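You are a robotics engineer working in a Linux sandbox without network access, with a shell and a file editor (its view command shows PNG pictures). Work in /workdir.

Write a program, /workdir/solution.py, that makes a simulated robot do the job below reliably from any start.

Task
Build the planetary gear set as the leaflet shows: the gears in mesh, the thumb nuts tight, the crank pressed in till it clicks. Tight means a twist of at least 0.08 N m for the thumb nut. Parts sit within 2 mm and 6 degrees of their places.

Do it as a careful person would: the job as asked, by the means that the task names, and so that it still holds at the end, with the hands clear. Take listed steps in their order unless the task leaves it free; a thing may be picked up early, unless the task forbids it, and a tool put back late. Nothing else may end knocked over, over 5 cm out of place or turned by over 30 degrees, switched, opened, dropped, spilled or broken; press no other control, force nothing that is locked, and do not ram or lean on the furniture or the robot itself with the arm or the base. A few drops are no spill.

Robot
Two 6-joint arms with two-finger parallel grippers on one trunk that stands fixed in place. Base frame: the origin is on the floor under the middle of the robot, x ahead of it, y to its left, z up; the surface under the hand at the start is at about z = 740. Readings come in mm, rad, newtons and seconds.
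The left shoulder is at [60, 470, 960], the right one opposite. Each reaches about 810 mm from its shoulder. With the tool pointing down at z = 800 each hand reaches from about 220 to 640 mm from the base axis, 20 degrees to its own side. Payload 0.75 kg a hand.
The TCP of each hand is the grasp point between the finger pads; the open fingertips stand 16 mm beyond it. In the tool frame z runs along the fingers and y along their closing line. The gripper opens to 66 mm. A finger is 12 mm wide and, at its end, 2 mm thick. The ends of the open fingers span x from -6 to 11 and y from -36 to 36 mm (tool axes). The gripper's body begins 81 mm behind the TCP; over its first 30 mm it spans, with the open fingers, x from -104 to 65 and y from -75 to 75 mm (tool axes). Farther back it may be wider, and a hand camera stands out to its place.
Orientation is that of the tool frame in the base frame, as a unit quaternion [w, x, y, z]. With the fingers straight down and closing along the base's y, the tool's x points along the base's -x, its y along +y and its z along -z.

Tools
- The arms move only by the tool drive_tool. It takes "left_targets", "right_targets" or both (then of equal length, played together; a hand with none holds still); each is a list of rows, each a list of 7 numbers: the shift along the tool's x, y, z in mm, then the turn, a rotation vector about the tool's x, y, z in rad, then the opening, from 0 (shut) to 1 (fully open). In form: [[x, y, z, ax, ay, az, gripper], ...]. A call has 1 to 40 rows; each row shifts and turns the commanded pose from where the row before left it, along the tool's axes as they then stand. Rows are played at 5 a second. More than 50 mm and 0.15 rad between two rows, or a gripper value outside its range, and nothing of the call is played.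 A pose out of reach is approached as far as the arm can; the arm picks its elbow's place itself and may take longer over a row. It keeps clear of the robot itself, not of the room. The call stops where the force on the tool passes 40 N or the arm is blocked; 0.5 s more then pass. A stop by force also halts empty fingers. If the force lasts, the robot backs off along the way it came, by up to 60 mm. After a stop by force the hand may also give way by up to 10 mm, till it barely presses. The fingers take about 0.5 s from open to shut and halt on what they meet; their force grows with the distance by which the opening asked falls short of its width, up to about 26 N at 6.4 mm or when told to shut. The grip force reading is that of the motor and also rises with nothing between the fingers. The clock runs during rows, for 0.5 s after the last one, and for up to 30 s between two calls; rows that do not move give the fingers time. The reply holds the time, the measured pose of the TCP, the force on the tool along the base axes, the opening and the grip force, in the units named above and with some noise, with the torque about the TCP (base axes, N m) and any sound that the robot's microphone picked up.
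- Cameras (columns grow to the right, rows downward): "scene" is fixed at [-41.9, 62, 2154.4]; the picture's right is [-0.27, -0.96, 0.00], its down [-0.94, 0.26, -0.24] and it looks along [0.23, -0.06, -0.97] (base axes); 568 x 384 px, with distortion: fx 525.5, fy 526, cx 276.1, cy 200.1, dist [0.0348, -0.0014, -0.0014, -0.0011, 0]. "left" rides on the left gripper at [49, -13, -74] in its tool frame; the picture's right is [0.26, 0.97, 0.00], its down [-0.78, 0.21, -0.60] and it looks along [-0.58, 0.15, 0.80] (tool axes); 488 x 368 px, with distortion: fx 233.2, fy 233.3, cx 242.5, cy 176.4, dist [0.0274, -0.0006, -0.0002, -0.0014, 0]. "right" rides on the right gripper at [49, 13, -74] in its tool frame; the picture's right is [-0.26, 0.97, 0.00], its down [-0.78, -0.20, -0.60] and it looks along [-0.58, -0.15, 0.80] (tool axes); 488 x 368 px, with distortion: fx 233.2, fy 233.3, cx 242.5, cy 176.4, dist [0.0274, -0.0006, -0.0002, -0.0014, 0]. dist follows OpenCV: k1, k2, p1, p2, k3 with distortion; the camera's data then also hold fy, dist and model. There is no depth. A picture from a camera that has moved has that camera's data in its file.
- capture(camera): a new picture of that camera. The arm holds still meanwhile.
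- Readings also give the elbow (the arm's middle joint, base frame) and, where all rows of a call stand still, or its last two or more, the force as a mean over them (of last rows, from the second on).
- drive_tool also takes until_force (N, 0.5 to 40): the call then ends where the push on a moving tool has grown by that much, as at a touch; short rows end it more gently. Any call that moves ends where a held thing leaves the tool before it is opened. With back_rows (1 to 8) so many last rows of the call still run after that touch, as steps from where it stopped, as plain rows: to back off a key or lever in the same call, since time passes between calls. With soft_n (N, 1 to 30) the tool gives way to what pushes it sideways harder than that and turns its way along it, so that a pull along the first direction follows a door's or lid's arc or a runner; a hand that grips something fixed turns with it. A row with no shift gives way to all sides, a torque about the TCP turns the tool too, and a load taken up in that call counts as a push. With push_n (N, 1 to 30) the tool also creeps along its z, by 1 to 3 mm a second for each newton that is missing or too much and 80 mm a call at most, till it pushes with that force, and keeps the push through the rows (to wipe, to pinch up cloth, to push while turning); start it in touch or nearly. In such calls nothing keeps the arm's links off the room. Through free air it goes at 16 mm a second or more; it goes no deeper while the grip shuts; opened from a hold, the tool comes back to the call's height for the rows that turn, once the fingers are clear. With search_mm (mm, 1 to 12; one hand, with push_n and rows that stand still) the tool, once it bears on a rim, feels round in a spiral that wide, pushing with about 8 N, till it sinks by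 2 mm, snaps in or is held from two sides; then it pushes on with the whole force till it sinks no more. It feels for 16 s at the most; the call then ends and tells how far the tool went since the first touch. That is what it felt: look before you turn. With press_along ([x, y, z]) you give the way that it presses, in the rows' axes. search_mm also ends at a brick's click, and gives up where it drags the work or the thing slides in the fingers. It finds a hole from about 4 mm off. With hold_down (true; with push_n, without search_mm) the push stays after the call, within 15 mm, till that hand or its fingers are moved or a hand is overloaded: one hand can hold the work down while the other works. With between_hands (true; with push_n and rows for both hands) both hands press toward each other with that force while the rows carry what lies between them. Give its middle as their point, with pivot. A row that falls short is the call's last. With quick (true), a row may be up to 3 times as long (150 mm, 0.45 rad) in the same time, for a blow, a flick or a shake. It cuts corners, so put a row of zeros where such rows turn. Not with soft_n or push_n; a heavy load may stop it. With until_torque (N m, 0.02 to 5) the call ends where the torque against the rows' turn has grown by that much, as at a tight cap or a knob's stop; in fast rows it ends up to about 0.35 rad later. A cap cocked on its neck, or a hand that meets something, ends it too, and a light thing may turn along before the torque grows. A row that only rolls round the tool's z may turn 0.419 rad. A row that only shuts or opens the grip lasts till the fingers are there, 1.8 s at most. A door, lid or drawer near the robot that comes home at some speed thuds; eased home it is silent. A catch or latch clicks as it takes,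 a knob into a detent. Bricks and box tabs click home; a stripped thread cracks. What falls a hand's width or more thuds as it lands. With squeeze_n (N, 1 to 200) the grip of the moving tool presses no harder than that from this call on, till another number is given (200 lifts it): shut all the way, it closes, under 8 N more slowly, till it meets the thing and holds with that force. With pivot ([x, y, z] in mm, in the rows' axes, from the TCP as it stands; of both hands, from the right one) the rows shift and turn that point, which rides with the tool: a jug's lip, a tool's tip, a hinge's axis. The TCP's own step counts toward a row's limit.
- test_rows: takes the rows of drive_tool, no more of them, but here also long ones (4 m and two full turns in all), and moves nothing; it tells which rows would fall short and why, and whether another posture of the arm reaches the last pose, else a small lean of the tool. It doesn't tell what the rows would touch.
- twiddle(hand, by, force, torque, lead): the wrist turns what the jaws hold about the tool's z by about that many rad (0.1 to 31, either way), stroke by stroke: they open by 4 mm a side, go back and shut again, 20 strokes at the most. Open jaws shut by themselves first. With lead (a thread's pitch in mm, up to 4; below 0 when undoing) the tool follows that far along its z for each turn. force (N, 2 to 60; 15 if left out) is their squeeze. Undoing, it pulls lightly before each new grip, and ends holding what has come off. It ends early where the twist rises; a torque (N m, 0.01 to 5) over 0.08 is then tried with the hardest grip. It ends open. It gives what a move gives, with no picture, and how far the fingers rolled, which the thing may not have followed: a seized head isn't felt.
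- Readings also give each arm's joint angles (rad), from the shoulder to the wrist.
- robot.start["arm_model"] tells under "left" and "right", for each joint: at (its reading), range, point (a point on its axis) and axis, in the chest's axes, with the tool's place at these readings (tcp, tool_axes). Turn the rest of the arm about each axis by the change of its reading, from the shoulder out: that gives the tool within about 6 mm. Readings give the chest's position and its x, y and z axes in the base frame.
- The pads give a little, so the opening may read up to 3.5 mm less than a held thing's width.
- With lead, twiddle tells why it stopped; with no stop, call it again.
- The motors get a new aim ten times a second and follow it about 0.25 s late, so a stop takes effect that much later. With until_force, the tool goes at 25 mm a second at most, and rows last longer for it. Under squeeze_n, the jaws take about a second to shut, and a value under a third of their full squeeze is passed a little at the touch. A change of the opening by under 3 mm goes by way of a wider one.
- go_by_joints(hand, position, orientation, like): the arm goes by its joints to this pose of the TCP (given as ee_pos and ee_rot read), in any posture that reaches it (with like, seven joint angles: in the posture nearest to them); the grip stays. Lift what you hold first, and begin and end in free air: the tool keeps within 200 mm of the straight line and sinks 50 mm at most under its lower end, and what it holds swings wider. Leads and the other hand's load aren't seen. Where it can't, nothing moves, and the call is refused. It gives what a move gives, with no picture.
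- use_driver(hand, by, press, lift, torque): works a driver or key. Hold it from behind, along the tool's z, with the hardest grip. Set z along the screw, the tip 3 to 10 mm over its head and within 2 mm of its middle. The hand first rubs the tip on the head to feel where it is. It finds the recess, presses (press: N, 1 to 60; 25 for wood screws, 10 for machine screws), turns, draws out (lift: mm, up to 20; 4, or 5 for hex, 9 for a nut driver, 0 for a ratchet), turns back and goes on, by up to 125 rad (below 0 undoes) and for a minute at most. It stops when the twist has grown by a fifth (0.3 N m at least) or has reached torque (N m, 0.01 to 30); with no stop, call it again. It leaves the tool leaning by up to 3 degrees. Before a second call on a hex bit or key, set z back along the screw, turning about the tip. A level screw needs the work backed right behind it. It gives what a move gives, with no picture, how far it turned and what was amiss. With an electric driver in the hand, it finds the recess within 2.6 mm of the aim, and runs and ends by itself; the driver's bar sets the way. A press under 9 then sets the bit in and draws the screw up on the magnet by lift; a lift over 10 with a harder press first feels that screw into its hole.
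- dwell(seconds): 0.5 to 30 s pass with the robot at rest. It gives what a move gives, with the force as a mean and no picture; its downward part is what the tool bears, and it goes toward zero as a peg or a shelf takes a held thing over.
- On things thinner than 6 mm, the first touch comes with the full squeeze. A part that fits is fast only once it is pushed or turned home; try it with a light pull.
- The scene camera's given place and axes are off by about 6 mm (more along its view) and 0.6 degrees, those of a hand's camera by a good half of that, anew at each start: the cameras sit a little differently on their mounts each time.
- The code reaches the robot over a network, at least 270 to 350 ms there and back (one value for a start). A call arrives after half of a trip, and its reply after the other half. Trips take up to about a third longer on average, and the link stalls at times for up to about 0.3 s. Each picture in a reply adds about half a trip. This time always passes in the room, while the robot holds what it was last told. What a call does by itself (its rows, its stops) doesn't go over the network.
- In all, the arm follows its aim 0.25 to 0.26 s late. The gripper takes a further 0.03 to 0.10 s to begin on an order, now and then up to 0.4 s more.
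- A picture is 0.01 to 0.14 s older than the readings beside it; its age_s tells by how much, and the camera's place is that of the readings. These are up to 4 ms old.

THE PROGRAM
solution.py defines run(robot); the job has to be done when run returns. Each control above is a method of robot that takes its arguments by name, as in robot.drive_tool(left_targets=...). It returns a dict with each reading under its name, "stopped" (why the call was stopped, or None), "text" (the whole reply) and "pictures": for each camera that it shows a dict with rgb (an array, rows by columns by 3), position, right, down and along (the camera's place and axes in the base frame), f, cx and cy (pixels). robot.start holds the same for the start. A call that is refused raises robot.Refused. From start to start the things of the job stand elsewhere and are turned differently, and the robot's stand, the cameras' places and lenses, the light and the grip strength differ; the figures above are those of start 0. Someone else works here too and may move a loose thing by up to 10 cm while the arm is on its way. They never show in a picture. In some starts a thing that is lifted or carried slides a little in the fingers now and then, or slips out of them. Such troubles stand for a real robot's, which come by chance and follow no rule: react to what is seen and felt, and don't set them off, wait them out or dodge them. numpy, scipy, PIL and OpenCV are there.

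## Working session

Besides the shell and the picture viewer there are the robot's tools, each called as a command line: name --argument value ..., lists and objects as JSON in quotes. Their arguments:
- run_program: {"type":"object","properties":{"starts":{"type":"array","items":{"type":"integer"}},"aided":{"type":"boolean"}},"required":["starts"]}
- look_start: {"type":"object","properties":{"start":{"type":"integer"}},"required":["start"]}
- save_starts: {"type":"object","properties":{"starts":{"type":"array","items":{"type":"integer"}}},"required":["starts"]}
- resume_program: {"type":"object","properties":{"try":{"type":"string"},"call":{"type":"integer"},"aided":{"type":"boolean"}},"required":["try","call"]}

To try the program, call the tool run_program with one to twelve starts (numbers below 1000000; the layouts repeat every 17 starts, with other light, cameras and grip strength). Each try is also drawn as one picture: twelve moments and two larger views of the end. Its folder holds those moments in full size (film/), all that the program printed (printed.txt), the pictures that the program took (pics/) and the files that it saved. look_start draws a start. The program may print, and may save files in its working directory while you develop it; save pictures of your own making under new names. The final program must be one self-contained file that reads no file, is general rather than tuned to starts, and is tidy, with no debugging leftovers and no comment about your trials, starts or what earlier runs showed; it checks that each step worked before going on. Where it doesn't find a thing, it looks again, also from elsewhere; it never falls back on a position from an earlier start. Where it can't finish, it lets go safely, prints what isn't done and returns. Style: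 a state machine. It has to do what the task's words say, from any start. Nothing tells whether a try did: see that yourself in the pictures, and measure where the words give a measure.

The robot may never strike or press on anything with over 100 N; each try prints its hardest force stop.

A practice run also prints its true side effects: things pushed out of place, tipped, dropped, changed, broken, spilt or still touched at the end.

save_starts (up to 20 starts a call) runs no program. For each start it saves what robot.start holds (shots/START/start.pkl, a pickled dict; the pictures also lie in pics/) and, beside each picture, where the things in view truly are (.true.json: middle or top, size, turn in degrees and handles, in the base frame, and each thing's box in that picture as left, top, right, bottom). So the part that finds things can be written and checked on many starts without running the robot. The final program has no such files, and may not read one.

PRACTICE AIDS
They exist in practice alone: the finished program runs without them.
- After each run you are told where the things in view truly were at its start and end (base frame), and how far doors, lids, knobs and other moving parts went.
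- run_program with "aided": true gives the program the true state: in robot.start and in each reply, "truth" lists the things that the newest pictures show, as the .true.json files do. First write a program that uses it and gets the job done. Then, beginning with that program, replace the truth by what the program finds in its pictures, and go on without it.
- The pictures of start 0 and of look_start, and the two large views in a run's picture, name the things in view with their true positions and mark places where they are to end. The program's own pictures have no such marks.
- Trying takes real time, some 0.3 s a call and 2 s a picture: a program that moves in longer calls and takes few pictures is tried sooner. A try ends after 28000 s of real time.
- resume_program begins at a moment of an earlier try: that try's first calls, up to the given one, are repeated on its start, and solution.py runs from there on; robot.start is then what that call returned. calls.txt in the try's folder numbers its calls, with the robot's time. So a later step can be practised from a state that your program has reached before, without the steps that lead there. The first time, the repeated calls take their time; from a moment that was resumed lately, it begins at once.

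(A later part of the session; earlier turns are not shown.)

```bash
cd /workdir && cat src/30_shapes.py src/40_vision.py
```

```text
# ---------------------------------------------------------------- solids

BRIGHT, DARK, COLOURED = 1, -1, 0


def circle(r, centre=(0, 0)):
    return polar(r, np.linspace(0, 2 * np.pi, int(np.clip(r * 6, 24, 150)), endpoint=False))[:, :2] + centre[:2]


def toothed(count, *flank):
    """Outline with `count` teeth; the flank lists (radius, half width) from root to tip."""
    tooth = [(r, -half / r) for r, half in flank] + [(r, half / r) for r, half in flank[::-1]]
    return np.array([polar(r, a + 2 * np.pi * k / count)[:2] for k in range(count) for r, a in tooth])


def hull(*loops):
    points = np.vstack(loops)
    return points[ConvexHull(points).vertices]


def rim(loop, z, tone):
    """Rows of point, tangent, outward direction, tone and weight along a level loop."""
    rows = []
    for a, b in zip(loop, np.roll(loop, -1, 0)):
        length = norm(b - a)
        count = int(length / 1.5) if length > 3.5 else 1
        t = (b - a) / length
        rows += [[*(a + (b - a) * (k + 0.5) / count), z, *t, 0, t[1], -t[0], 0, tone, min(1, length)]
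                 for k in range(count)]
    return np.array(rows)


def straight(a, b, outward, tone):
    a, b = np.array(a, float), np.array(b, float)
    return np.array([[*p, *unit(b - a), *outward, tone, 1] for p in np.linspace(a, b, int(norm(b - a)))[1:-1]])


class Slab:
    """A flat outline, with holes, drawn out from z0 to z1. Without a tone its edges are not looked for."""

    def __init__(self, z0, z1, outline, *holes, tone=COLOURED):
        self.z0, self.z1, self.tone = z0, z1, tone
        self.loops = [outline] + [hole[::-1] for hole in holes]
        self.centre = (outline.min(0) + outline.max(0)) / 2
        self.radius = norm(outline - self.centre).max()
        self.cell = max(0.1, self.radius / 350)
        self.half = int((self.radius + 12) / self.cell)
        mask = np.zeros((2 * self.half + 1,) * 2, np.uint8)
        cv2.fillPoly(mask, [np.round(((loop - self.centre) / self.cell + self.half) * 16).astype(np.int32)
                            for loop in self.loops], 1, shift=4)
        self.field = self.cell * (cv2.distanceTransform(1 - mask, cv2.DIST_L2, 5)
                                  - cv2.distanceTransform(mask, cv2.DIST_L2, 5) + mask)

    def plain(self):
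        twin = copy(self)
        twin.tone = None
        return twin

    def flat_distance(self, xy):
        cells = np.round((xy - self.centre) / self.cell)
        within = np.clip(cells, -self.half, self.half)
        index = within.astype(int) + self.half
        return self.field[index[..., 1], index[..., 0]] + self.cell * norm(cells - within)

    def distance(self, points):
        across = self.flat_distance(points[..., :2])
        along = np.maximum(self.z0 - points[..., 2], points[..., 2] - self.z1)
        return np.where((across > 0) & (along > 0), np.hypot(across, along), np.maximum(across, along))

    def hides(self, points, eye):
        ray = eye - points + 1e-6
        ta, tb = (self.z0 + 0.1 - points[:, 2]) / ray[:, 2], (self.z1 - 0.1 - points[:, 2]) / ray[:, 2]
        start = points[:, :2] - self.centre
        square = (ray[:, :2] ** 2).sum(1)
        nearest = -(start * ray[:, :2]).sum(1) / square
        chord = np.sqrt(np.maximum(nearest ** 2 - ((start ** 2).sum(1) - self.radius ** 2) / square, 0))
        t0 = np.maximum(np.maximum(np.minimum(ta, tb), nearest - chord), 0)
        t1 = np.minimum(np.minimum(np.maximum(ta, tb), nearest + chord), 1)
        hidden = t1 > t0
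        if hidden.any():
            t = np.linspace(t0[hidden], t1[hidden], 14)[..., None]
            hidden[hidden] = self.flat_distance(points[hidden, :2] + t * ray[hidden, :2]).min(0) < -0.2
        return hidden


class Shape:
    """A thing made of slabs, with the edges that show in pictures."""

    def __init__(self, *slabs, marks=(), creases=0.5):
        self.slabs, self.creases = slabs, creases
        self.marks = np.vstack([np.zeros((0, 11)), *marks])
        rims, facing, skin = [self.marks[:0]], [], [self.marks[:, :3]]
        for slab in slabs:
            outline = np.vstack([rim(loop, 0, 0) for loop in slab.loops])[::3, :3]
            skin += [outline + z * UP for z in np.linspace(slab.z0, slab.z1, int((slab.z1 - slab.z0) / 5) + 2)]
            for loop in slab.loops if slab.tone is not None else ():
                for z, sign in (slab.z0, -1), (slab.z1, 1):
                    rows = rim(loop, z, slab.tone)
                    beside = [rows[:, :3] + 0.3 * (a * rows[:, 6:9] + b * sign * UP) for a, b in ((1, -1), (1, 1), (-1, 1))]
                    rims.append(rows[(self.distance(np.array(beside)) > 0).all(0)])
                    facing += [sign] * len(rims[-1])
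        self.rims, self.facing, self.skin = np.vstack(rims), np.array(facing), np.vstack(skin)
        self.height = self.skin[:, 2].max()
        self.radius = norm(self.skin[:, :2]).max()
        self.middle = (self.skin.min(0) + self.skin.max(0)) / 2
        self.size = norm(self.skin - self.middle).max()

    def distance(self, points):
        return np.min([slab.distance(points) for slab in self.slabs], 0)

    def hides(self, points, eye):
        ray = unit(points - eye)
        near = norm(np.cross(ray, self.middle - eye)) < self.size
        if near.any():
            near[near] = np.any([slab.hides(points[near], eye) for slab in self.slabs], 0)
        return near

    def edges(self, eye):
        """Rows as in rim(), for the edges that face an eye."""
        rims = self.rims.copy()
        wall_shows = ((eye - rims[:, :3]) * rims[:, 6:9]).sum(1) > 0
        face_shows = (eye[2] - rims[:, 2]) * self.facing > 0
        rims[:, 8] = self.facing
        rims[wall_shows & face_shows, 9:] *= [0, self.creases]
        rows = [self.marks, rims[(wall_shows | face_shows) & (rims[:, 10] > 0)]]
        for slab in self.slabs:
            if slab.tone is None or slab.z1 - slab.z0 < 3:
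                continue
            heights = np.linspace(slab.z0 + 0.7, slab.z1 - 0.7, int((slab.z1 - slab.z0) / 2) + 1)
            for loop in slab.loops:
                after = unit(np.roll(loop, -1, 0) - loop)[:, ::-1] * [1, -1]
                before = np.roll(after, 1, 0)
                sight = eye[:2] - loop
                grazed = (sight * after).sum(1) * (sight * before).sum(1) < 0
                grazed &= before[:, 0] * after[:, 1] > before[:, 1] * after[:, 0]
                rows += [[[*loop[k], z, *UP, *(after[k] + before[k]), 0, slab.tone, 1] for z in heights]
                         for k in np.flatnonzero(grazed)]
        return np.vstack(rows)


class Body:
    def __init__(self, shape, pose):
        self.shape, self.pose = shape, pose

    @property
    def middle(self):
        return self.pose(self.shape.middle)

    def distance(self, points):
        return self.shape.distance(self.pose.inv()(points))

    def hides(self, points, eye):
        local = self.pose.inv()
        return self.shape.hides(local(points), local(eye))

    def edges(self, eye):
        rows = self.shape.edges(self.pose.inv()(eye))
        return np.c_[self.pose(rows[:, :3]), rows[:, 3:6] @ self.pose.R.T, rows[:, 6:9] @ self.pose.R.T, rows[:, 9:]]


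# ---------------------------------------------------------------- seeing

# One finger by sections: z, x from and to, y from and to (y counts from the half gap).
FINGER = np.array([[15.6, -1.9, 7.9, 0, 2], [-14, -13.5, 13.9, 2.9, 15.2], [-30, -20.5, 17.5, 4.5, 21],
                   [-45, -29, 26, 6, 25], [-78, -27, 27, 5, 26]])
KNUCKLE = np.array([[-33, -17, 19, 3.5, 22], [-45, -30, 30, 6, 38], [-78, -30, 30, 5, 38]])
FINGER_FACES = [np.unique(ConvexHull([(x, y, s[0]) for s in sections for x in s[1:3] for y in s[3:]]).equations.round(4), axis=0)
                for sections in (FINGER[:4], KNUCKLE)]
BLOAT = 0.3  # px by which blur and glare make a thing look wider or narrower
SWELL = 0.25  # mm by which its size may differ from its shape's


def camera_pose(picture):
    axes = np.array([picture["right"], picture["down"], picture["along"]], float).T
    return Pose(picture["position"], Rotation.from_matrix(axes).as_matrix())


class View:
    """A picture with the true pose of its camera and, for a hand camera, of the tool."""

    def __init__(self, picture, camera, tool=None, gap=0.0):
        self.picture, self.camera, self.tool, self.gap = picture, camera, tool, gap
        self.image = picture["rgb"].astype(np.float32)
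        self.focal = np.array([picture["f"], picture.get("fy", picture["f"])])
        self.centre = np.array([picture["cx"], picture["cy"]])
        self.lens = np.array(picture.get("dist", np.zeros(5)), float)

    def project(self, points):
        local = (np.asarray(points, float) - self.camera.p) @ self.camera.R
        x, y = np.moveaxis(np.clip(local[..., :2] / np.maximum(local[..., 2:], 1), -3, 3), -1, 0)
        k1, k2, p1, p2, k3 = self.lens
        r = x * x + y * y
        gain = 1 + r * (k1 + r * (k2 + r * k3))
        return np.stack([x * gain + 2 * p1 * x * y + p2 * (r + 2 * x * x),
                         y * gain + p1 * (r + 2 * y * y) + 2 * p2 * x * y], -1) * self.focal + self.centre

    def ray(self, pixel):
        flat = ((np.array(pixel, float) - self.centre) / self.focal).reshape(-1, 1, 2)
        flat = cv2.undistortPoints(flat, np.eye(3), self.lens).reshape(np.shape(pixel))
        return flat @ self.camera.R[:, :2].T + self.camera.R[:, 2]

    def on_level(self, pixel, z):
        ray = self.ray(pixel)
        return self.camera.p + ray * (z - self.camera.p[2]) / np.minimum(ray[..., 2:], -1e-3)

    def sample(self, pixels, image=None):
        found = cv2.remap(self.image if image is None else image, pixels.reshape(len(pixels), -1, 2).astype(np.float32),
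                          None, cv2.INTER_CUBIC, borderMode=cv2.BORDER_REPLICATE)
        return found.reshape(pixels.shape[:-1] + found.shape[2:])

    def sees(self, points, bodies=()):
        pixels = self.project(points)
        seen = ((pixels > 2) & (pixels < np.array(self.image.shape[1::-1]) - 3)).all(1)
        if self.tool is not None:
            local = self.tool.inv()
            for mirror, faces in product(([1, 1, 1], [1, -1, 1]), FINGER_FACES):
                start, end = ((local(p) * mirror - [0, self.gap / 2, 0]) @ faces[:, :3].T + faces[:, 3] - 0.7
                              for p in (points, self.camera.p))
                cross = start / (start - end + 1e-9)
                seen &= np.where(end < start, cross, 0).max(1, initial=0) > np.where(end < start, 1, cross).min(1, initial=1)
        for body in bodies:
            seen[seen] = ~body.hides(points[seen], self.camera.p)
        return seen

    def outline(self, body, others):
        """The visible edge rows of a body, their pixels and their outward directions in the picture."""
        rows = body.edges(self.camera.p)
        rows = rows[self.sees(rows[:, :3], [body, *others])]
        pixels = self.project(rows[:, :3])
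        across = unit(self.project(rows[:, :3] + 0.1 * rows[:, 3:6]) - pixels)[:, ::-1] * [1, -1]
        across[((self.project(rows[:, :3] + 0.1 * rows[:, 6:9]) - pixels) * across).sum(1) < 0] *= -1
        return rows, pixels, across

    def find_edges(self, pixels, across, tones, window):
        """How far the nearest strong edge lies from each pixel, and how sure that is."""
        steps = np.arange(-window - 1, window + 1.01, 0.5)
        along = across[:, ::-1] * [1, -1]
        colours = self.sample(pixels[:, None, None] + steps[:, None, None] * across[:, None, None]
                              + np.array([[-1], [0], [1]]) * along[:, None, None]).mean(2)
        fall = colours[:, :-2] - colours[:, 2:]
        fall = np.where(tones[:, None] == 0, norm(fall) / 1.73, np.maximum(fall.mean(2) * tones[:, None], 0))
        peaks = fall[:, 1:-1] * (fall[:, 1:-1] >= fall[:, 2:]) * (fall[:, 1:-1] > fall[:, :-2])
        best = (peaks * np.exp(-0.5 * (steps[2:-2] / (0.7 * window)) ** 2)).argmax(1) + 1
        a, b, c = (fall[np.arange(len(fall)), best + k] for k in (-1, 0, 1))
        found = peaks.max(1) > 0
        offsets = steps[best + 1] + found * 0.25 * (a - c) / np.minimum(a - 2 * b + c, -1e-6)
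        return offsets, found * np.clip((b - 2) / 8, 0, 1)

    @cached_property
    def colours(self):
        """Hue in degrees, saturation and value, with the table as white."""
        pixels = self.image[::4, ::4].reshape(-1, 3)
        white = np.median(pixels[pixels.min(1) >= 0.75 * np.percentile(pixels.min(1), 97)], 0)
        return cv2.cvtColor(cv2.GaussianBlur(self.image, (0, 0), 0.7) / np.maximum(white, 1), cv2.COLOR_RGB2HSV)

    def slopes(self, blur):
        """The picture's gradient, levelled off so that all clear edges count alike."""
        smooth = cv2.GaussianBlur(self.image, (0, 0), blur)
        slope = np.stack([cv2.Sobel(smooth, -1, 1, 0), cv2.Sobel(smooth, -1, 0, 1)], -1) / 8
        slope = np.take_along_axis(slope, norm(slope).argmax(2)[..., None, None], 2)[:, :, 0]
        return slope / (norm(slope)[..., None] + 4 / blur)


def visible_share(view, body, others):
    """How much of a body's outline shows in a view."""
    points = body.edges(view.camera.p)[::4, :3]
    points = points[~body.hides(points, view.camera.p)]
    return view.sees(points, others).mean() if len(points) else 0.0


def firmness(shift, turn, axes=np.eye(3)):
    """Information matrix for a pose known within `shift` mm and `turn` degrees along the given axes."""
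    spread = np.r_[np.broadcast_to(shift, 3), np.broadcast_to(turn, 3) * DEG]
    frame = np.kron(np.eye(2), axes)
    return frame @ np.diag(spread ** -2.0) @ frame.T


class Fit:
    """Draws a body onto its edges in a view. The prior holds it to `anchor`, turning about `pivot`."""

    def __init__(self, view, body, prior, others=(), windows=(5, 3, 2, 1.5), anchor=None, pivot=None):
        body = Body(body.shape, body.pose)
        pivot = Pose(body.shape.middle if pivot is None else pivot)
        anchor = (anchor or body.pose) @ pivot
        self.quality, self.support, self.information = 0.0, 0.0, np.zeros((6, 6))
        for window in windows:
            rows, pixels, across = view.outline(body, others)
            if len(rows) < 10:
                self.quality = 0.0
                break
            offsets, weights = view.find_edges(pixels, across, rows[:, 9], window)
            weights = weights * rows[:, 10]
            here = body.pose @ pivot
            pull = np.stack([((view.project(rows[:, :3] + step) - pixels) * across).sum(1) * 100
                             for step in np.eye(3) / 100], 1)
            swell = ((rows[:, :3] - body.middle) * pull).sum(1) / body.shape.size
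            J = np.c_[pull, np.cross(rows[:, :3] - here.p, pull), np.full(len(rows), BLOAT), SWELL * swell]
            trust = min(1, 40 / max(weights.sum(), 1)) / (0.13 * window) ** 2
            strain, step = np.r_[prior @ difference(anchor, here), 0, 0], np.zeros(8)
            for _ in range(6):
                weighted = J.T * (trust * weights / (1 + ((offsets - J @ step) / (0.25 * window)) ** 2))
                gain = weighted @ J + np.diag([0] * 6 + [1, 1])
                step = np.linalg.solve(gain + np.pad(prior, (0, 2)), weighted @ offsets + strain)
            self.information = gain[:6, :6] - gain[:6, 6:] @ np.linalg.solve(gain[6:, 6:], gain[6:, :6])
            body.pose = body.pose.turned(rot(step[3:6]), here.p).moved(step[:3])
            self.support = weights[np.abs(offsets - J @ step) < 0.7].sum()
            self.quality = self.support / rows[:, 10].sum()
        self.pose = body.pose


def search(view, shape, poses, span, others=(), level=True, keep=3):
    """The best few of the poses, each shifted by up to `span` mm to where its outline matches the picture."""
    scale = view.focal[0] / norm(poses[0](shape.middle) - view.camera.p)
    stride = 2 if shape.size * scale > 30 else 1
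    reach = int(min(span * scale, 90) / stride + 1) * stride
    slopes = np.pad(view.slopes(0.5 + 0.6 * stride), ((reach, reach), (reach, reach), (0, 0)))
    found = []
    for pose in poses:
        rows, pixels, across = view.outline(Body(shape, pose), others)
        if len(rows) < 10:
            continue
        chosen = np.linspace(0, len(rows) - 1, min(len(rows), 150)).astype(int)
        score = 0
        for (x, y), normal, (tone, weight) in zip(pixels[chosen].round().astype(int),
                                                  across[chosen].astype(np.float32), rows[chosen, 9:]):
            match = slopes[y:y + 2 * reach + 1:stride, x:x + 2 * reach + 1:stride] @ normal
            score = score + weight * (-tone * match if tone else np.abs(match))
        middle = pose(shape.middle)
        pixel = view.project(middle) + stride * np.array(np.unravel_index(score.argmax(), score.shape))[::-1] - reach
        if level:
            there = view.on_level(pixel, middle[2])
        else:
            there = view.camera.p + unit(view.ray(pixel)) * norm(middle - view.camera.p)
        found.append((score.max() / (rows[chosen, 10].sum() + 5), pose.moved(there - middle)))
    return [pose for _, pose in sorted(found, key=lambda item: -item[0])[:keep]]
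```

```bash
cd /workdir && cat src/50_parts.py src/60_eye.py src/70_bench.py
```

```text
# ---------------------------------------------------------------- the gear set

STUDS = polar(30, np.arange(3) * 120 * DEG)
PINS = polar(65.5, (60 + np.arange(3) * 120) * DEG)
CENTRE = np.zeros((1, 3))
STUD_TOP, PIN_TOP, PLATE_TOP = 70.7, 39.5, 16.0

BASE = Shape(
    Slab(0.3, PLATE_TOP, circle(81.85), tone=DARK),
    *[Slab(PLATE_TOP, STUD_TOP, circle(3.6, s), tone=None) for s in STUDS],
    *[Slab(58.5, 69.6, circle(4, s), tone=BRIGHT) for s in STUDS],
    *[Slab(PLATE_TOP, 38.5, circle(4, p), tone=None) for p in PINS],
    marks=[rim(circle(11.2), PLATE_TOP, DARK), *[rim(circle(6, s), 17.9, BRIGHT) for s in STUDS],
           *[rim(circle(3.87, p), 38.5, BRIGHT) for p in PINS]],
    creases=0)

TRAY_TOP, PEG_TOP = 6.0, 13.0
TRAY_PEGS = np.array([[-48.5, y, PEG_TOP] for y in (-67.5, -22.5, 22.5, 67.5)])
TRAY = Shape(
    Slab(0, TRAY_TOP, np.array([[-71.5, -89], [71.5, -89], [71.5, 89], [-71.5, 89]]), tone=DARK),
    *[Slab(TRAY_TOP, PEG_TOP, circle(3, peg), tone=None) for peg in TRAY_PEGS],
    *[Slab(TRAY_TOP, 11, circle(2, (0.5, y)), tone=None) for y in TRAY_PEGS[1:, 1]],
    Slab(TRAY_TOP, 18, circle(11, (0.5, -67.5)), tone=None),
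    Slab(TRAY_TOP, 29, circle(11, (53, 40.5)), tone=None),
    Slab(TRAY_TOP, 52, circle(4, (53, -1.5)), tone=None),
    marks=[rim(circle(4.3, (0.5, -67.5)), 18, DARK), rim(circle(5.2, (53, 40.5)), 29, DARK)],
    creases=0)


def hue_test(hue, width):
    return lambda h, s, v: (np.abs(wrap(h - hue, 360)) < width) & (s > 0.33) & (s * v > 0.05)


class Kind:
    """A sort of part. Its frame has z up, as assembled, and the origin under its axis.

    colour: test on hue, saturation and value, taken relative to the table
    period: the turn about z, in degrees, after which it looks the same (0: round)
    rests:  the directions in which gravity points when it lies still; the first `usual` ones are tried first
    grips:  (point that the fingertips pinch along x, width there), the best first
    teeth:  whether its second slab has teeth, whose edges the `guide` shape leaves out
    """

    def __init__(self, name, shape, colour, period, rests, grips, coloured=True, usual=1, teeth=False):
        self.name, self.shape, self.colour, self.coloured = name, shape, colour, coloured
        self.guide = Shape(shape.slabs[0], shape.slabs[1].plain(), *shape.slabs[2:], marks=[shape.marks]) if teeth else shape
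        self.period, self.grips, self.usual = period * DEG, grips, usual
        self.rests = [Rotation.align_vectors([-UP], [unit(down)])[0].as_matrix() for down in rests]

    def lying(self, spot, R):
        """Its pose when it lies turned by R with its middle over a spot."""
        middle = R @ self.shape.middle
        return Pose(spot - [middle[0], middle[1], (self.shape.skin @ R[2]).min()], R)

    def places(self, spot, R):
        return [self.lying(spot, rot_z(yaw) @ R) for yaw in TURNS]

    def rest_like(self, pose):
        return max(self.rests, key=lambda R: R[2] @ pose.R[2])

    def poses(self, spot, unusual=False):
        """The ways in which it may lie at a spot."""
        for R in self.rests if unusual else self.rests[:self.usual]:
            period = self.period if abs(R[2, 2]) > 0.99 else 2 * np.pi
            for yaw in np.linspace(0, period, max(4, round(period / (15 * DEG))) if period else 1, endpoint=False):
                yield self.lying(spot, rot_z(yaw) @ R)


UPRIGHT, INVERTED, ON_SIDE = (0, 0, -1), (0, 0, 1), (0, 1, 0)

BEARING = Kind(
    "ball bearing",
    Shape(Slab(0, 6.5, circle(11), circle(4), tone=None), creases=0,
          marks=[rim(circle(11), 6.6, COLOURED), rim(circle(8.96), 7, DARK), rim(circle(6), 6.6, BRIGHT)]),
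    lambda h, s, v: s < 0.4, 0, [UPRIGHT, ON_SIDE], [((0, 0, 4), 22), ((0, 0, 5.6), 22)], coloured=False)
RING = Kind(
    "ring gear",
    Shape(Slab(0, 13.8, circle(56.3), circle(50.8)), Slab(1.2, 12, circle(53), toothed(48, (50.8, 2), (47, 0.75)))),
    hue_test(224, 20), 7.5, [UPRIGHT], [((51.4, 0, 6), 9.3)], teeth=True)
ROLLER = Kind(
    "guide roller",
    Shape(Slab(0, 11.9, circle(9), circle(4.3)), Slab(11.9, 20.9, circle(13.55), circle(4.3))),
    hue_test(123, 35), 0, [UPRIGHT, ON_SIDE, INVERTED, (0, 1, -0.38)], [((0, 0, 16.3), 27)])
PLANET = Kind(
    "planet gear",
    Shape(Slab(0, 1.55, circle(15), circle(11), tone=None),
          Slab(1.55, 11.6, toothed(18, (15.55, 1.02), (17.6, 1.4), (19.62, 0.48)), circle(11)),
          Slab(7.75, 23.1, circle(14), circle(7.14))),
    hue_test(50, 14), 20, [UPRIGHT, ON_SIDE, INVERTED, (0, 1, 0.48)], [((0, 0, 17.5), 28), ((0, 0, 19), 28)], teeth=True)
SUN = Kind(
    "sun gear",
    Shape(Slab(0, 6, circle(3.9)), Slab(7.85, 17.5, toothed(12, (9.4, 1.07), (11.6, 1.33), (13.54, 0.41))),
          Slab(6, 35, circle(9)), Slab(35, 46.8, circle(9), circle(5.13))),
    hue_test(1, 13), 30, [UPRIGHT, (0, 1, 0.15), INVERTED], [((0, 0, 38), 18), ((0, 0, 42), 18)], teeth=True)
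SLEEVE = Kind(
    "spacer sleeve", Shape(Slab(0, 25.6, circle(6.5), circle(4.17)), marks=[rim(circle(4.17), 25.4, DARK)]),
    lambda h, s, v: (s < 0.25) & (v > 0.55), 0, [UPRIGHT, ON_SIDE], [((0, 0, 21.5), 13)], coloured=False)
SPIDER = Kind(
    "spider plate",
    Shape(Slab(0, 8.9, circle(18), circle(9.5)),
          *[Slab(0, 8.9, hull(circle(9, (30, 0)), [(12, 9), (12, -9)]) @ rot_z(-heading(s))[:2, :2], circle(4.4, s))
            for s in STUDS]),
    hue_test(25, 11), 120, [UPRIGHT], [((10.5, 0, 6), 57)])
NUT = Kind(
    "thumb nut",
    Shape(Slab(0, 2.2, circle(8), tone=None), Slab(2.2, 14, toothed(12, (11.27, 2.6), (11.94, 1)), tone=DARK),
          marks=[rim(circle(5.78), 14, BRIGHT)], creases=0),
    lambda h, s, v: (v < 0.75) & (s < 0.33) | hue_test(38, 15)(h, s, v), 30, [UPRIGHT, ON_SIDE], [((0, 0, 7), 23.8)],
    coloured=False, teeth=True)
CRANK = Kind(
    "crank",
    Shape(Slab(0, 1.4, circle(3.3)), Slab(1.4, 12, circle(4.7)), Slab(12, 32, circle(7.8)),
          Slab(32, 42, hull(circle(10.9), circle(8, (42, 0)))),
          Slab(42, 60, circle(7, (42, 0))), Slab(60, 61.9, circle(5, (42, 0)))),
    hue_test(274, 25), 360, [(0.09, 1, 0), (0.09, -1, 0), (-0.38, 0, 0.92), (0.56, 0, -0.83)],
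    [((42, 0, 53), 14), ((0, 0, 22), 15.6)], usual=4)

KINDS = [RING, PLANET, ROLLER, SUN, SPIDER, CRANK, NUT, BEARING, SLEEVE]

# The leaflet's steps, with the heights at which a part first meets its place, is let go and is home.
Step = namedtuple("Step", "kind site entry depth seat")
STEPS = [Step(kind, site, *heights) for kind, sites, *heights in [
    (BEARING, STUDS, STUD_TOP, 18, 18),
    (BEARING, CENTRE, PLATE_TOP, 15.4, 11),
    (RING, CENTRE, 19, 16.2, 16.2),
    (ROLLER, PINS, PIN_TOP, 19.3, 19.3),
    (PLANET, STUDS, 30.5, 17.8, 17.8),
    (SUN, CENTRE, 25, 11.8, 11.8),
    (SLEEVE, STUDS, STUD_TOP, 25.5, 25),
    (SPIDER, CENTRE, STUD_TOP, 50.7, 50.7),
    (NUT, STUDS, STUD_TOP, 67, 59.7),
    (CRANK, CENTRE, 58.8, 49.3, 47.8)] for site in sites]


# ---------------------------------------------------------------- hand cameras and their calibration

def finger_edges(gap):
    lines = [((-1.88, 0, 15.62), (-16.44, 4.01, -25), (-1, -1, 0)), ((-1.88, 0, 15.62), (7.88, 0, 15.62), (0, -1, 1)),
             ((7.88, 2, 15.62), (13.86, 14.92, -14), (1, 0, 1))]
    return Shape(marks=[straight(*(np.array(line) + [[0, gap / 2, 0]] * np.array([[1], [1], [0]])) * [1, side, 1], DARK)
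                        for line in lines for side in (1, -1)])


class Eye:
    """The camera on one hand."""

    def __init__(self, arm):
        self.arm = arm
        self.stated = self.mount = arm.pose.inv() @ camera_pose(arm.robot.start["pictures"][arm.side])

    def tool(self, picture):
        return self.arm.forward(picture["reading"] + self.arm.offsets)

    def view(self, picture):
        tool = self.tool(picture)
        return View(picture, tool @ self.mount, tool, picture["gap"])

    def look(self):
        arm = self.arm
        picture = arm.robot.capture(camera=arm.side)["pictures"][arm.side]
        return self.view(dict(picture, eye=self, reading=arm.reading, gap=arm.gap))


def renewed(views):
    """The same pictures under the latest calibration."""
    return [view.picture["eye"].view(view.picture) for view in views]


class Calibration:
    """Finds joint offsets and the mounts of arms and cameras from things on the table and from the fingers."""

    SPREAD = np.r_[np.array([0.8, 0.5, 0.6, 2, 1.8, 2.5]) * DEG, 3, 3, 3, np.full(3, 0.3 * DEG), 5, 2, 2, np.full(2, 0.25 * DEG)]

    def __init__(self, eyes):
        self.eyes = eyes
        self.errors = np.zeros(2 * len(self.SPREAD))
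        self.stands = np.zeros((0, 3))
        self.sightings = []

    def stand(self, index):
        x, y, yaw = self.stands[index]
        return Pose([x, y, TABLE], rot_z(yaw))

    def new_stand(self, pose):
        """Registers a thing that stands still on the table."""
        self.stands = np.vstack([self.stands, [pose.p[0], pose.p[1], heading(pose.R[:, 0])]])
        return len(self.stands) - 1

    def record(self, view, fit, pivot, stand, doubt=0):
        spread = np.linalg.inv(fit.information + firmness(50, 30)) + np.linalg.inv(firmness(0.15, 0.08)) + doubt
        self.sightings.append((view.picture, view.camera.inv() @ fit.pose @ Pose(pivot), Pose(pivot),
                               np.linalg.cholesky(np.linalg.inv(spread)).T, stand))

    def add_base(self, view, stand):
        """Uses a picture if the base is found in it."""
        first = all(sighting[-1] != stand for sighting in self.sightings)
        seen = sum(s[0]["eye"] is view.picture["eye"] and s[-1] is not None for s in self.sightings)
        turns = range(0, 120, 6) if first else (-6, -3, 0, 3, 6) if seen < 3 else (0,)
        guesses = search(view, BASE, [self.stand(stand) @ Pose(R=rot_z(a * DEG)) for a in turns], 50 if seen < 3 else 20)
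        fits = [Fit(view, Body(BASE, pose), firmness(15, 5), windows=(12, 8, 5, 3, 2, 1.5)) for pose in guesses]
        fit = max(fits, key=lambda f: f.support, default=None)
        if fit is None or fit.quality < 0.6 or fit.support < 100:
            return False
        if first:
            self.stands[stand, 2] = heading(fit.pose.R[:, 0])
        self.record(view, fit, BASE.middle, stand)
        fingers = Fit(View(view.picture, view.camera), Body(finger_edges(view.gap), view.tool), firmness(3, 0.4),
                      windows=(25, 15, 8, 4, 2, 1.5) if seen < 2 else (6, 3, 2, 1.5), pivot=np.zeros(3))
        if fingers.quality > 0.75:
            self.record(view, fingers, np.zeros(3), None)
        self.solve()
        return True

    def add_landmark(self, body, views):
        """Uses the direction, and nothing else, in which a small upright thing shows in the views."""
        prior = firmness(3, (0.1, 0.1, 3))
        fits = [(view, Fit(view, body, prior, windows=(4, 2, 1.5))) for view in views]
        fits = [(view, fit) for view, fit in fits if fit.quality > 0.55]
        if len(fits) > 1:
            stand = self.new_stand(body.pose)
            for view, fit in fits:
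                ray = np.r_[unit(body.middle - view.camera.p), 0, 0, 0]
                fit.information += firmness(50, 0.1)
                self.record(view, fit, body.shape.middle, stand, 100 * np.outer(ray, ray) + np.diag([0, 0, 0, 1, 1, 1]))

    def misfit(self, values):
        self.errors, self.stands = values[:len(self.errors)].copy(), values[len(self.errors):].reshape(-1, 3).copy()
        for eye, own in zip(self.eyes, self.errors.reshape(2, -1) * self.SPREAD):
            eye.arm.offsets, eye.mount = own[:6], eye.stated.turned(rot(own[9:12]), eye.stated.p).moved(own[6:9])
            eye.arm.shoulder = eye.arm.nominal @ Pose(own[12:15], rot([*own[15:], 0]))
        seen, expected = [], []
        tools = {id(picture): picture for picture, *_ in self.sightings}
        tools = {key: picture["eye"].tool(picture) for key, picture in tools.items()}
        for picture, in_camera, pivot, _, stand in self.sightings:
            seen.append(tools[id(picture)] @ picture["eye"].mount @ in_camera)
            expected.append((tools[id(picture)] if stand is None else self.stand(stand)) @ pivot)
        misses = np.c_[[a.p - b.p for a, b in zip(seen, expected)], rot_log([a.R @ b.R.T for a, b in zip(seen, expected)])]
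        misses = np.einsum("nij,nj->ni", [sighting[3] for sighting in self.sightings], misses)
        return np.r_[self.errors, (misses / (1 + norm(misses)[:, None] ** 2 / 25) ** 0.25).ravel(), self.stands.ravel() * 1e-6]

    def solve(self):
        start = np.r_[self.errors, self.stands.ravel()]
        self.misfit(least_squares(self.misfit, start, method="lm", ftol=1e-3, x_scale="jac").x)


# ---------------------------------------------------------------- the bench

def box_points(low, high, spacing):
    """Points on the faces of a box."""
    axes = [np.linspace(a, b, int((b - a) / spacing) + 2) for a, b in zip(low, high)]
    points = np.stack(np.meshgrid(*axes), -1).reshape(-1, len(low))
    return points[((points == low) | (points == high)).any(1)]


def finger_points():
    rings, z = [], FINGER[0, 0]
    while z > FINGER[-1, 0]:
        x0, x1, y0, y1 = (np.interp(-z, -FINGER[:, 0], FINGER[:, k]) for k in range(1, 5))
        spacing = 3 + 0.04 * (FINGER[0, 0] - z)
        rings += [[x, y, z] for x, y in box_points((x0, y0), (x1, y1), spacing)]
        z -= spacing
    return np.array(rings)


FINGER_POINTS = finger_points()
GRIPPER_POINTS = np.vstack([box_points((-104, -75, -111), (65, 75, -81), 13), box_points((25, -38, -81), (65, 38, -68), 13),
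                            box_points((-25, -75, -81), (25, 75, -75), 13), box_points((-70, -45, -240), (70, 45, -130), 30)])
PAD, FINGERTIP = np.array([3.0, 0.0, 13.0]), np.array([3.0, 0.0, 15.6])
TRUNK = Body(Shape(Slab(800, 835, np.array([[-100, -600], [183, -600], [183, 600], [-100, 600]]), tone=None),
                   *[Slab(835, top, circle(r, at), tone=None) for at in SHOULDER.values() for r, top in ((110, 850), (70, 1000))]),
             Pose())


class Part(Body):
    def __init__(self, kind, pose):
        super().__init__(kind.shape, pose)
        self.kind = kind


class Assembly:
    """The base and the parts on it as one shape."""

    middle, size = BASE.middle, BASE.size

    def __init__(self, bench):
        self.parts = [Part(part.kind, bench.base.pose.inv() @ part.pose) for part in bench.fitted]
        unsteady = CRANK if any(part.kind is PLANET for part in self.parts) else RING
        self.guides = [Body(part.kind.guide, part.pose) for part in self.parts if part.kind is not unsteady]

    def hides(self, points, eye):
        return np.any([member.hides(points, eye) for member in [BASE, *self.parts]], 0)

    def edges(self, eye):
        return np.vstack([member.edges(eye) for member in [BASE, *self.guides]])


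class Bench:
    """What is known to lie where."""

    def __init__(self):
        self.base = self.tray = self.leaflet = None
        self.loose, self.fitted = [], []

    def bodies(self, without=None):
        everything = [TRUNK, self.base, self.tray, self.leaflet, *self.loose, *self.fitted]
        return [body for body in everything if body is not None and body is not without]

    def missing(self, kind):
        return sum(step.kind is kind for step in STEPS) - sum(part.kind is kind for part in self.loose + self.fitted)

    def put_base(self, pose):
        change, self.base.pose = pose @ self.base.pose.inv(), pose
        for part in self.fitted:
            part.pose = change @ part.pose

    def under(self, spot, kind):
        """The point on which a part would stand at a spot."""
        height = 0.0
        if self.tray is not None:
            local = self.tray.pose.inv()(spot)[:2]
            if kind is BEARING and norm(TRAY_PEGS[:, :2] - local).min() < 15:
                height = PEG_TOP
            elif TRAY.slabs[0].flat_distance(local) < 0:
                height = TRAY_TOP
        return np.array([spot[0], spot[1], TABLE + height])

    def lying_on(self, part):
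        """Another loose part that would be lifted along with this one, or None."""
        lifted = np.vstack([part.pose(part.shape.skin) + z * UP for z in (6, 12, 18)])
        return next((other for other in self.loose if other is not part and other.distance(lifted).min() < 0), None)

    def room(self, points, without=None, enough=12.0):
        """The least distance between points and anything on the bench, up to `enough`."""
        least = min(enough, points[:, 2].min() - TABLE + 2)
        for body in self.bodies(without):
            near = norm(points - body.middle) < body.shape.size + least
            if near.any():
                least = min(least, body.distance(points[near]).min())
        return least

    def clearance(self, tool, gap, without=None):
        finger = FINGER_POINTS + [0, gap / 2, 0]
        return min(self.room(tool(np.vstack([finger, finger * [1, -1, 1]])), without),
                   self.room(tool(GRIPPER_POINTS), without, 18) - 6)


class Hand:
    """An arm with its camera and its load, moving clear of what is on the bench."""

    def __init__(self, robot, side, bench):
        self.arm, self.side, self.bench = Arm(robot, side), side, bench
        self.eye = Eye(self.arm)
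        self.sign = np.sign(SHOULDER[side][1])
        self.load = self.hold = None
        self.other = None
        self.parked = False

    def clearance(self, tool, gap):
        least = self.bench.clearance(tool, gap)
        return min(least, self.bench.room((tool @ self.hold)(self.load.shape.skin))) if self.load else least

    def route(self, goal, gap):
        """Joint angles that lead up, across at the lowest clear height, and down to the goal."""
        arm, start = self.arm, self.arm.pose
        for height in np.arange(min(start.p[2], goal.p[2]), 1060, 15):
            ends = [arm.within_reach(pose.moved(UP * max(0, height - pose.p[2]))) for pose in (start, goal)]
            first, last = (arm.inverse(pose) for pose in ends)
            fine = [arm.forward(q) for q in np.linspace(first, last, 9)]
            change = np.array([difference(a, b) for a, b in zip(fine, fine[1:])])
            count = int(8 * max(norm(change[:, :3]).max() / 44, norm(change[:, 3:]).max() / 0.135)) + 1
            across = [arm.forward(q) for q in np.linspace(first, last, 3 * count + 1)]
            across = [arm.within_reach(pose.moved(UP * (z - pose.p[2])))
                      for pose, z in zip(across, np.linspace(ends[0].p[2], ends[1].p[2], len(across)))]
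            if all(self.clearance(pose, max(gap, arm.gap)) > 11 for pose in across):
                break
        up = arm.line(start, ends[0], 110) if ends[0].p[2] > start.p[2] + 1 else []
        down = arm.line(ends[1], goal, 110) if ends[1].p[2] > goal.p[2] + 1 else []
        return up + up[-1:], [arm.inverse(pose) for pose in across[3::3]] + [last] * bool(down) + down

    def travel(self, goal, gap=None):
        """Goes to a pose through free air, with the other arm out of the way."""
        self.other.park()
        self.parked = False
        self.go(goal, gap)

    def go(self, goal, gap=None):
        gap = self.arm.opening if gap is None else gap
        up, onward = self.route(goal, gap)
        self.arm.follow(up + onward, gap, gentle=True, keep=len(up) + 2 * bool(up))
        if not self.arm.aim_known:
            self.arm.synchronise()

    def park(self):
        if not self.parked:
            self.go(Pose([270, self.sign * 500, 980], tool_axes(0)))
            self.arm.synchronise()
            self.parked = True

    def viewpoint(self, point, distance, yaw=0.0, lean=0.0, side=0.0):
        """A tool pose whose camera sees a point just short of the fingertips; yaw counts from straight out."""
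        out = heading(point - SHOULDER[self.side])
        R = rot(polar(side * DEG, out)) @ tool_axes(out + yaw * DEG, lean * DEG)
        return self.arm.within_reach(Pose(point - R @ [49 - 0.41 * distance, 0, 0.91 * distance - 74], R))

    def vantages(self, body):
        """Clear tool poses that show a body from the side, the best first."""
        def worth(tool):
            view = View(self.arm.robot.start["pictures"][self.side], tool @ self.eye.mount, tool, FULL_GAP)
            return visible_share(view, body, self.bench.bodies(body)) * norm(unit(view.camera.p - body.middle)[:2])

        tools = [self.viewpoint(body.middle, 175, yaw, lean) for yaw in range(-120, 121, 40) for lean in (8, 22)]
        return sorted((tool for tool in tools if self.clearance(tool, FULL_GAP) > 10), key=worth, reverse=True)

    def look(self, tool=None, gap=FULL_GAP):
        if tool is not None:
            self.travel(tool, gap)
        return self.eye.look()
```

```bash
cd /workdir && cat src/75_search.py src/80_plan.py
```

```text
# ---------------------------------------------------------------- finding things

CELL = 4.0
GRID = np.stack(np.meshgrid(np.arange(180, 800, CELL), np.arange(-600, 600, CELL), [0.0], indexing="ij"), -1)[:, :, 0]


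def top_view(views, z):
    """Saturation and value on a level plane, as most of the views show them; 0 where none does."""
    points = GRID + z * UP
    colours = np.array([view.sample(view.project(points), view.colours)[..., 1:] for view in views])
    unseen = np.array([~view.sees(points.reshape(-1, 3), [TRUNK]).reshape(GRID.shape[:2]) for view in views])
    return np.moveaxis(np.ma.median(np.ma.array(colours, mask=np.stack([unseen] * 2, -1)), 0).filled(0), -1, 0)


def best_patch(mask, outline):
    """Where on the grid a mask is most like an outline with nothing round it, and how much."""
    half = int(norm(outline).max() * 1.3 / CELL)
    inner, outer = (cv2.fillPoly(np.zeros((2 * half + 1,) * 2, np.float32),
                                 [np.round(outline[:, ::-1] * size / CELL + half).astype(np.int32)], 1) for size in (1, 1.25))
    score = cv2.filter2D(mask.astype(np.float32), -1, inner / inner.sum() - (outer - inner) / (outer - inner).sum())
    return score.max(), GRID.reshape(-1, 3)[score.argmax()]


def find_base(views):
    _, value = top_view(views, TABLE + PLATE_TOP)
    score, spot = best_patch((value > 0) & (value < 0.55), BASE.slabs[0].loops[0])
    return Body(BASE, Pose(spot + TABLE * UP)) if score > 0.45 else None


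def find_tray(views, bench):
    _, value = top_view(views, TABLE + TRAY_TOP)
    shade = np.clip((0.95 - value) / 0.15, 0, 1) * (value > 0.3) * (bench.base.distance(GRID + (TABLE + 9) * UP) > 5)
    outline = TRAY.slabs[0].loops[0]
    patches = [(*best_patch(shade, outline @ rot_z(-yaw)[:2, :2]), yaw) for yaw in np.arange(0, 180, 5) * DEG]
    _, spot, yaw = max(patches, key=lambda patch: patch[0])
    poses = [Pose(spot + TABLE * UP, rot_z(yaw + flip)) for flip in np.arange(4) * np.pi / 2]
    stocked = Shape(*TRAY.slabs, marks=[TRAY.marks] + [BEARING.shape.marks + np.r_[peg, np.zeros(8)] for peg in TRAY_PEGS], creases=0)
    views = sorted(views, key=lambda view: -view.sees(poses[0](TRAY.skin)).mean() / norm(view.camera.p - poses[0].p) ** 0.3)
    fits = [Fit(view, Body(stocked, pose), firmness((5, 5, 0.3), (0.2, 0.2, 4)), [bench.base], (12, 8, 5, 3, 2, 1.5))
            for view in views[:3] for pose in search(view, stocked, poses, 30, keep=2)]
    fits = [fit for fit in fits if fit.quality > 0.5]
    return Body(TRAY, max(fits, key=lambda fit: fit.support).pose) if fits else None


def find_tabletop(views, bench):
    """For each grid cell, how far it lies inside the part of the table that is seen to be free to use."""
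    saturation, value = top_view(views, TABLE)
    surface = ((value > 0.62) & (saturation < 0.3)).astype(np.uint8)
    things = np.vstack([body.pose(body.shape.skin) for body in bench.bodies(TRUNK) if body is not bench.leaflet])
    cv2.fillPoly(surface, [np.round((hull(things[:, :2]) - GRID[0, 0, :2]) / CELL).astype(np.int32)[:, ::-1]], 1)
    surface = cv2.morphologyEx(surface, cv2.MORPH_CLOSE, np.ones((5, 5)))
    surface[(GRID[..., :2] < things[:, :2].min(0) - 20).any(-1) | (GRID[..., :2] > things[:, :2].max(0) + 20).any(-1)] = 0
    if bench.leaflet:
        surface[bench.leaflet.pose.inv()(GRID + TABLE * UP)[..., 2] < 0] = 0
    return CELL * cv2.distanceTransform(np.pad(surface, 1), cv2.DIST_L2, 5)[1:-1, 1:-1]


def printed_points(views):
    """Points that are recognised in two of the views."""
    sift, matcher = cv2.SIFT_create(500), cv2.BFMatcher(crossCheck=True)
    features = []
    for view in views:
        keys, looks = sift.detectAndCompute(cv2.cvtColor(view.picture["rgb"], cv2.COLOR_RGB2GRAY), None)
        if len(keys) > 10:
            rays = unit(view.ray([key.pt for key in keys]))
            free = view.sees(view.camera.p + 200 * rays)
            features += [(view.camera.p, rays[free], looks[free])] * bool(free.any())
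    points = [np.zeros((0, 3))]
    for (a, rays_a, looks_a), (b, rays_b, looks_b) in combinations(features, 2):
        if 80 < norm(a - b) < 300:
            pairs = np.array([(m.queryIdx, m.trainIdx) for m in matcher.match(looks_a, looks_b)])
            u, v = rays_a[pairs[:, 0]], rays_b[pairs[:, 1]]
            normal = np.cross(u, v)
            depth = (np.cross(b - a, v) * normal).sum(1) / (normal ** 2).sum(1)
            met = (np.abs(unit(normal) @ (b - a)) < 2.5) & (norm(normal) > 0.15) & (depth > 120) & (depth < 800)
            points.append((a + u * depth[:, None])[met])
    return np.vstack(points)


def find_leaflet(views):
    """The leaflet as a board through the printed points that lie above the table."""
    points = printed_points(views)
    points = points[points[:, 2] > TABLE + 25]
    if len(points) < 20:
        return None
    a, b, c = points[np.random.default_rng(0).integers(len(points), size=(3, 1500))]
    normals = unit(np.cross(b - a, c - a))
    flat = np.abs(points @ normals.T - (a * normals).sum(1)) < 3
    flat &= (np.abs(normals[:, 2]) < 0.8) & (norm(normals) > 0.5)
    points = points[flat[:, flat.sum(0).argmax()]]
    if len(points) < 20:
        return None
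    normal = np.linalg.svd(points - points.mean(0), full_matrices=False)[2][2]
    normal *= np.sign(normal[2])
    along = unit(np.cross(UP, normal))
    slope = np.cross(normal, along)
    foot = points.mean(0) - slope * (points[:, 2].mean() - TABLE) / slope[2]
    left, right = np.sort((points - foot) @ along)[[1, -2]] + [-30, 30]
    board = Slab(-25, 2, np.array([[left, -5], [right, -5], [right, 330], [left, 330]]), tone=None)
    return Body(Shape(board), Pose(foot, np.c_[along, slope, normal]))


def blobs(view, mask):
    """Middle pixel, area and wholeness of each patch of a mask."""
    count, _, stats, middles = cv2.connectedComponentsWithStats(mask.astype(np.uint8))
    for (x, y, width, height, area), middle in zip(stats[1:], middles[1:]):
        yield middle, area, 0 < x < mask.shape[1] - width and 0 < y < mask.shape[0] - height


def hints(view, bench):
    """Places in a view that may show a loose part: (promise, view, pixel, kinds that it could be)."""
    hue, saturation, value = np.moveaxis(view.colours, -1, 0)
    around = cv2.morphologyEx(value, cv2.MORPH_CLOSE, np.ones((45, 45)))
    masks = [(kind.colour(hue, saturation, value), [kind], 90) for kind in KINDS if kind.coloured]
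    masks.append((value < 0.55 * around, [kind for kind in KINDS if not kind.coloured], 12))
    masks.append((value < 0.8 * cv2.morphologyEx(value, cv2.MORPH_CLOSE, np.ones((15, 15))), [SLEEVE], 12))
    for mask, kinds, least in masks:
        for pixel, area, whole in blobs(view, mask):
            spot = view.on_level(pixel, TABLE + 12)
            distance = norm(spot - view.camera.p)
            size = area * (distance / view.focal[0]) ** 2 / norm(view.ray(pixel)) ** 3
            if least < size < 6 * max(kind.shape.size for kind in kinds) ** 2 and distance < 520 and spot[0] > 170:
                yield -distance - 200 * (not whole) - 2000 * (SLEEVE in kinds) - 1000 * (kinds == [SLEEVE]), view, pixel, kinds
    for top in bench.tray.pose(TRAY_PEGS + 7 * UP) if bench.tray else ():
        if view.sees(top[None])[0]:
            yield -norm(top - view.camera.p) - 1000, view, view.project(top), [BEARING]


def likeness(view, kind, fit, others):
    """How well a fitted part matches the picture in edges and colour, from 0 to 1."""
    rows, pixels, across = view.outline(Body(kind.shape, fit.pose), others)
    if fit.support < 15 or len(rows) < 10:
        return 0.0
    inside = view.colours[tuple(np.round(pixels - across).astype(int).T[::-1])]
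    return fit.quality * min(1.0, kind.colour(*inside.T).mean() / 0.6)


def resting(pose, shift=3.0):
    """What is known of a part that lies on something, before it is looked at."""
    if abs(pose.R[2, 2]) > 0.99:
        return firmness((shift, shift, 0.25), (0.2, 0.2, 8))
    return firmness((shift, shift, 2), (8, 8, 10))


def locate(view, bench, kind, poses, span, without=None):
    """The best match for a part near the poses, and its likeness."""
    others = bench.bodies(without)
    fits = [Fit(view, Body(kind.shape, pose), resting(pose), others, (3, 2, 1.5) if abs(pose.R[2, 2]) > 0.99 else (8, 5, 5, 3, 2, 1.5))
            for pose in search(view, kind.shape, poses, span, others, keep=4)]
    most = max([fit.support for fit in fits] + [1])
    return max([(likeness(view, kind, fit, others) * (fit.support / most) ** 0.3, Part(kind, fit.pose)) for fit in fits],
               key=lambda match: match[0], default=(0.0, None))


def confirmation(views, bench, part):
    """The mean likeness of a part in the three views that show its place best."""
    others = bench.bodies(part)
    near = sorted((view for view in views if view.sees(part.middle[None])[0]), key=lambda v: norm(v.camera.p - part.middle))
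    scores = []
    for view in near:
        if len(scores) < 3 and visible_share(view, part, others) > (0.5 if part.kind.coloured else 0.7):
            scores.append(locate(view, bench, part.kind, [part.pose], 2, part)[0])
    return (sum(scores) + 0.1) / (len(scores) + 0.3)


def identify(views, bench, view, pixel, kind, unusual):
    """A part of the kind at a pixel and how sure that is, or (0, None)."""
    spot = view.on_level(pixel, TABLE + (20 if kind is BEARING and not unusual else min(kind.shape.height, 25) * (0.6 if kind.coloured else 0.9)))
    score, part = locate(view, bench, kind, list(kind.poses(bench.under(spot, kind), unusual)), 0.7 * kind.shape.size + 3)
    if score < 0.42 or bench.room(part.pose(part.shape.skin)) < -3 or visible_share(view, part, bench.bodies()) < 0.5:
        return 0.0, None
    if any(other.kind is not RING and norm((other.middle - part.middle)[:2]) < 12 for other in bench.loose):
        return 0.0, None
    return confirmation(views, bench, part), part


def find_parts(views, bench, sought=KINDS, unusual=False):
    """Adds the parts that are missing, as far as the views show them."""
    wanted = {kind: bench.missing(kind) * (kind in sought) for kind in KINDS}
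    found = []
    for _, view, pixel, kinds in sorted((h for view in views for h in hints(view, bench)), key=lambda hint: -hint[0]):
        open_kinds = [kind for kind in kinds if sum(score > 0.6 and part.kind is kind for score, part in found) < wanted[kind]]
        if not open_kinds:
            continue
        sight = np.array([view.on_level(pixel, TABLE + z) for z in range(18 if kinds == [BEARING] else 9, 70, 3)])
        explained = any(body.distance(sight).min() < 2.5 for body in bench.bodies()) or any(
            part.kind in kinds and norm(sight - part.middle).min() < part.shape.size for part in bench.loose)
        if explained or not view.sees(sight[:1], [TRUNK, *filter(None, [bench.leaflet])])[0]:
            continue
        matches = [identify(views, bench, view, pixel, kind, unusual) for kind in open_kinds]
        score, part = max(matches, key=lambda match: match[0], default=(0.0, None))
        if score > 0.45:
            found.append((score, part))
            bench.loose.append(part)
    for _, part in sorted(found, key=lambda match: match[0]):
        if bench.missing(part.kind) < 0:
            bench.loose.remove(part)


# ---------------------------------------------------------------- choosing grips

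Plan = namedtuple("Plan", "cost hand source grasp width opening")


def spun(pose, angles):
    return [pose @ Pose(R=rot_z(a)) for a in angles]


def lean_of(tool):
    return math.acos(min(1.0, max(-1.0, -tool.R[2, 2])))


class Planner:
    """Chooses hand, grip and tool poses for taking one part somewhere."""

    def __init__(self, hands, bench, part):
        self.hands, self.bench, self.part, self.kind = hands, bench, part, part.kind

    def best(self, hand, tools, gap, least=0.4):
        """The cost and the number of the best of some tool poses, each to be reached from above."""
        arm, best = hand.arm, (np.inf, None)
        for strain, k in sorted((arm.strain(tool), k) for k, tool in enumerate(tools)):
            if strain >= best[0] - 0.3:
                break
            above = tools[k].moved(70 * UP)
            room = self.bench.clearance(tools[k], gap, self.part)
            if room > least and arm.strain(above) < np.inf and self.bench.clearance(above, gap, self.part) > least:
                best = min(best, (strain + max(0, 3 / (room - least + 0.4) - 0.6), k), key=lambda option: option[0])
        return best

    def grasps(self, source, target, upright):
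        """Tool poses in the part's frame, with their cost and the part's width, that suit both ends of the way."""
        for (rank, (point, width)), side, lean in product(enumerate(self.kind.grips), (1, -1), [0] if upright else range(-180, 180, 5)):
            if side < 0 and point[0] == 0 and self.kind is not CRANK and abs(target.R[2, 2]) > 0.99:
                continue
            grasp = Pose(point, tool_axes(side * np.pi / 2, lean * DEG)) @ Pose(-PAD * [not upright, 1, 1])
            leans = lean_of(target @ grasp), min(lean_of(frame @ grasp) for frame in self.frames(source)[:2])
            finger = FINGER_POINTS + [0, width / 2 + 1.5, 0]
            if max(leans) < 58 * DEG and self.kind.shape.distance(grasp(np.vstack([finger, finger * [1, -1, 1]]))).min() > 0.5:
                yield 2 * (leans[0] ** 2 + leans[1] ** 2) + 1.2 * rank, grasp, width

    def frames(self, pose):
        """The turns of a part about its axis that offer the fingers the same grips."""
        if self.kind.period > 1:
            return spun(pose, np.arange(0, 6.28, self.kind.period))
        if abs(pose.R[2, 2]) > 0.95:
            return spun(pose, TURNS)
        return spun(pose, math.atan2(-pose.R[2, 0], pose.R[2, 1]) + np.array([0, np.pi]))

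    def transfer(self, source, targets, upright=False):
        """The best plan for taking the part from one pose to any of the targets, or None."""
        best = Plan(np.inf, None, None, None, 0, 0)
        frames = [frame for frame in self.frames(source) if abs(frame.R[2, 0]) < 0.6]
        for cost, grasp, width in sorted(self.grasps(source, targets[0], upright), key=lambda option: option[0]):
            for hand in self.hands if cost < best.cost - 0.2 else ():
                for spare in 12, 6:
                    opening = min(FULL_GAP, width + spare)
                    pick, k = self.best(hand, [frame @ grasp for frame in frames], opening)
                    if pick < 2:
                        break
                if cost + pick < best.cost:
                    total = cost + pick + self.best(hand, [target @ grasp for target in targets], width + 3)[0]
                    if total < best.cost:
                        best = Plan(total, hand, frames[k], grasp, width, opening)
        return best if best.hand else None
```

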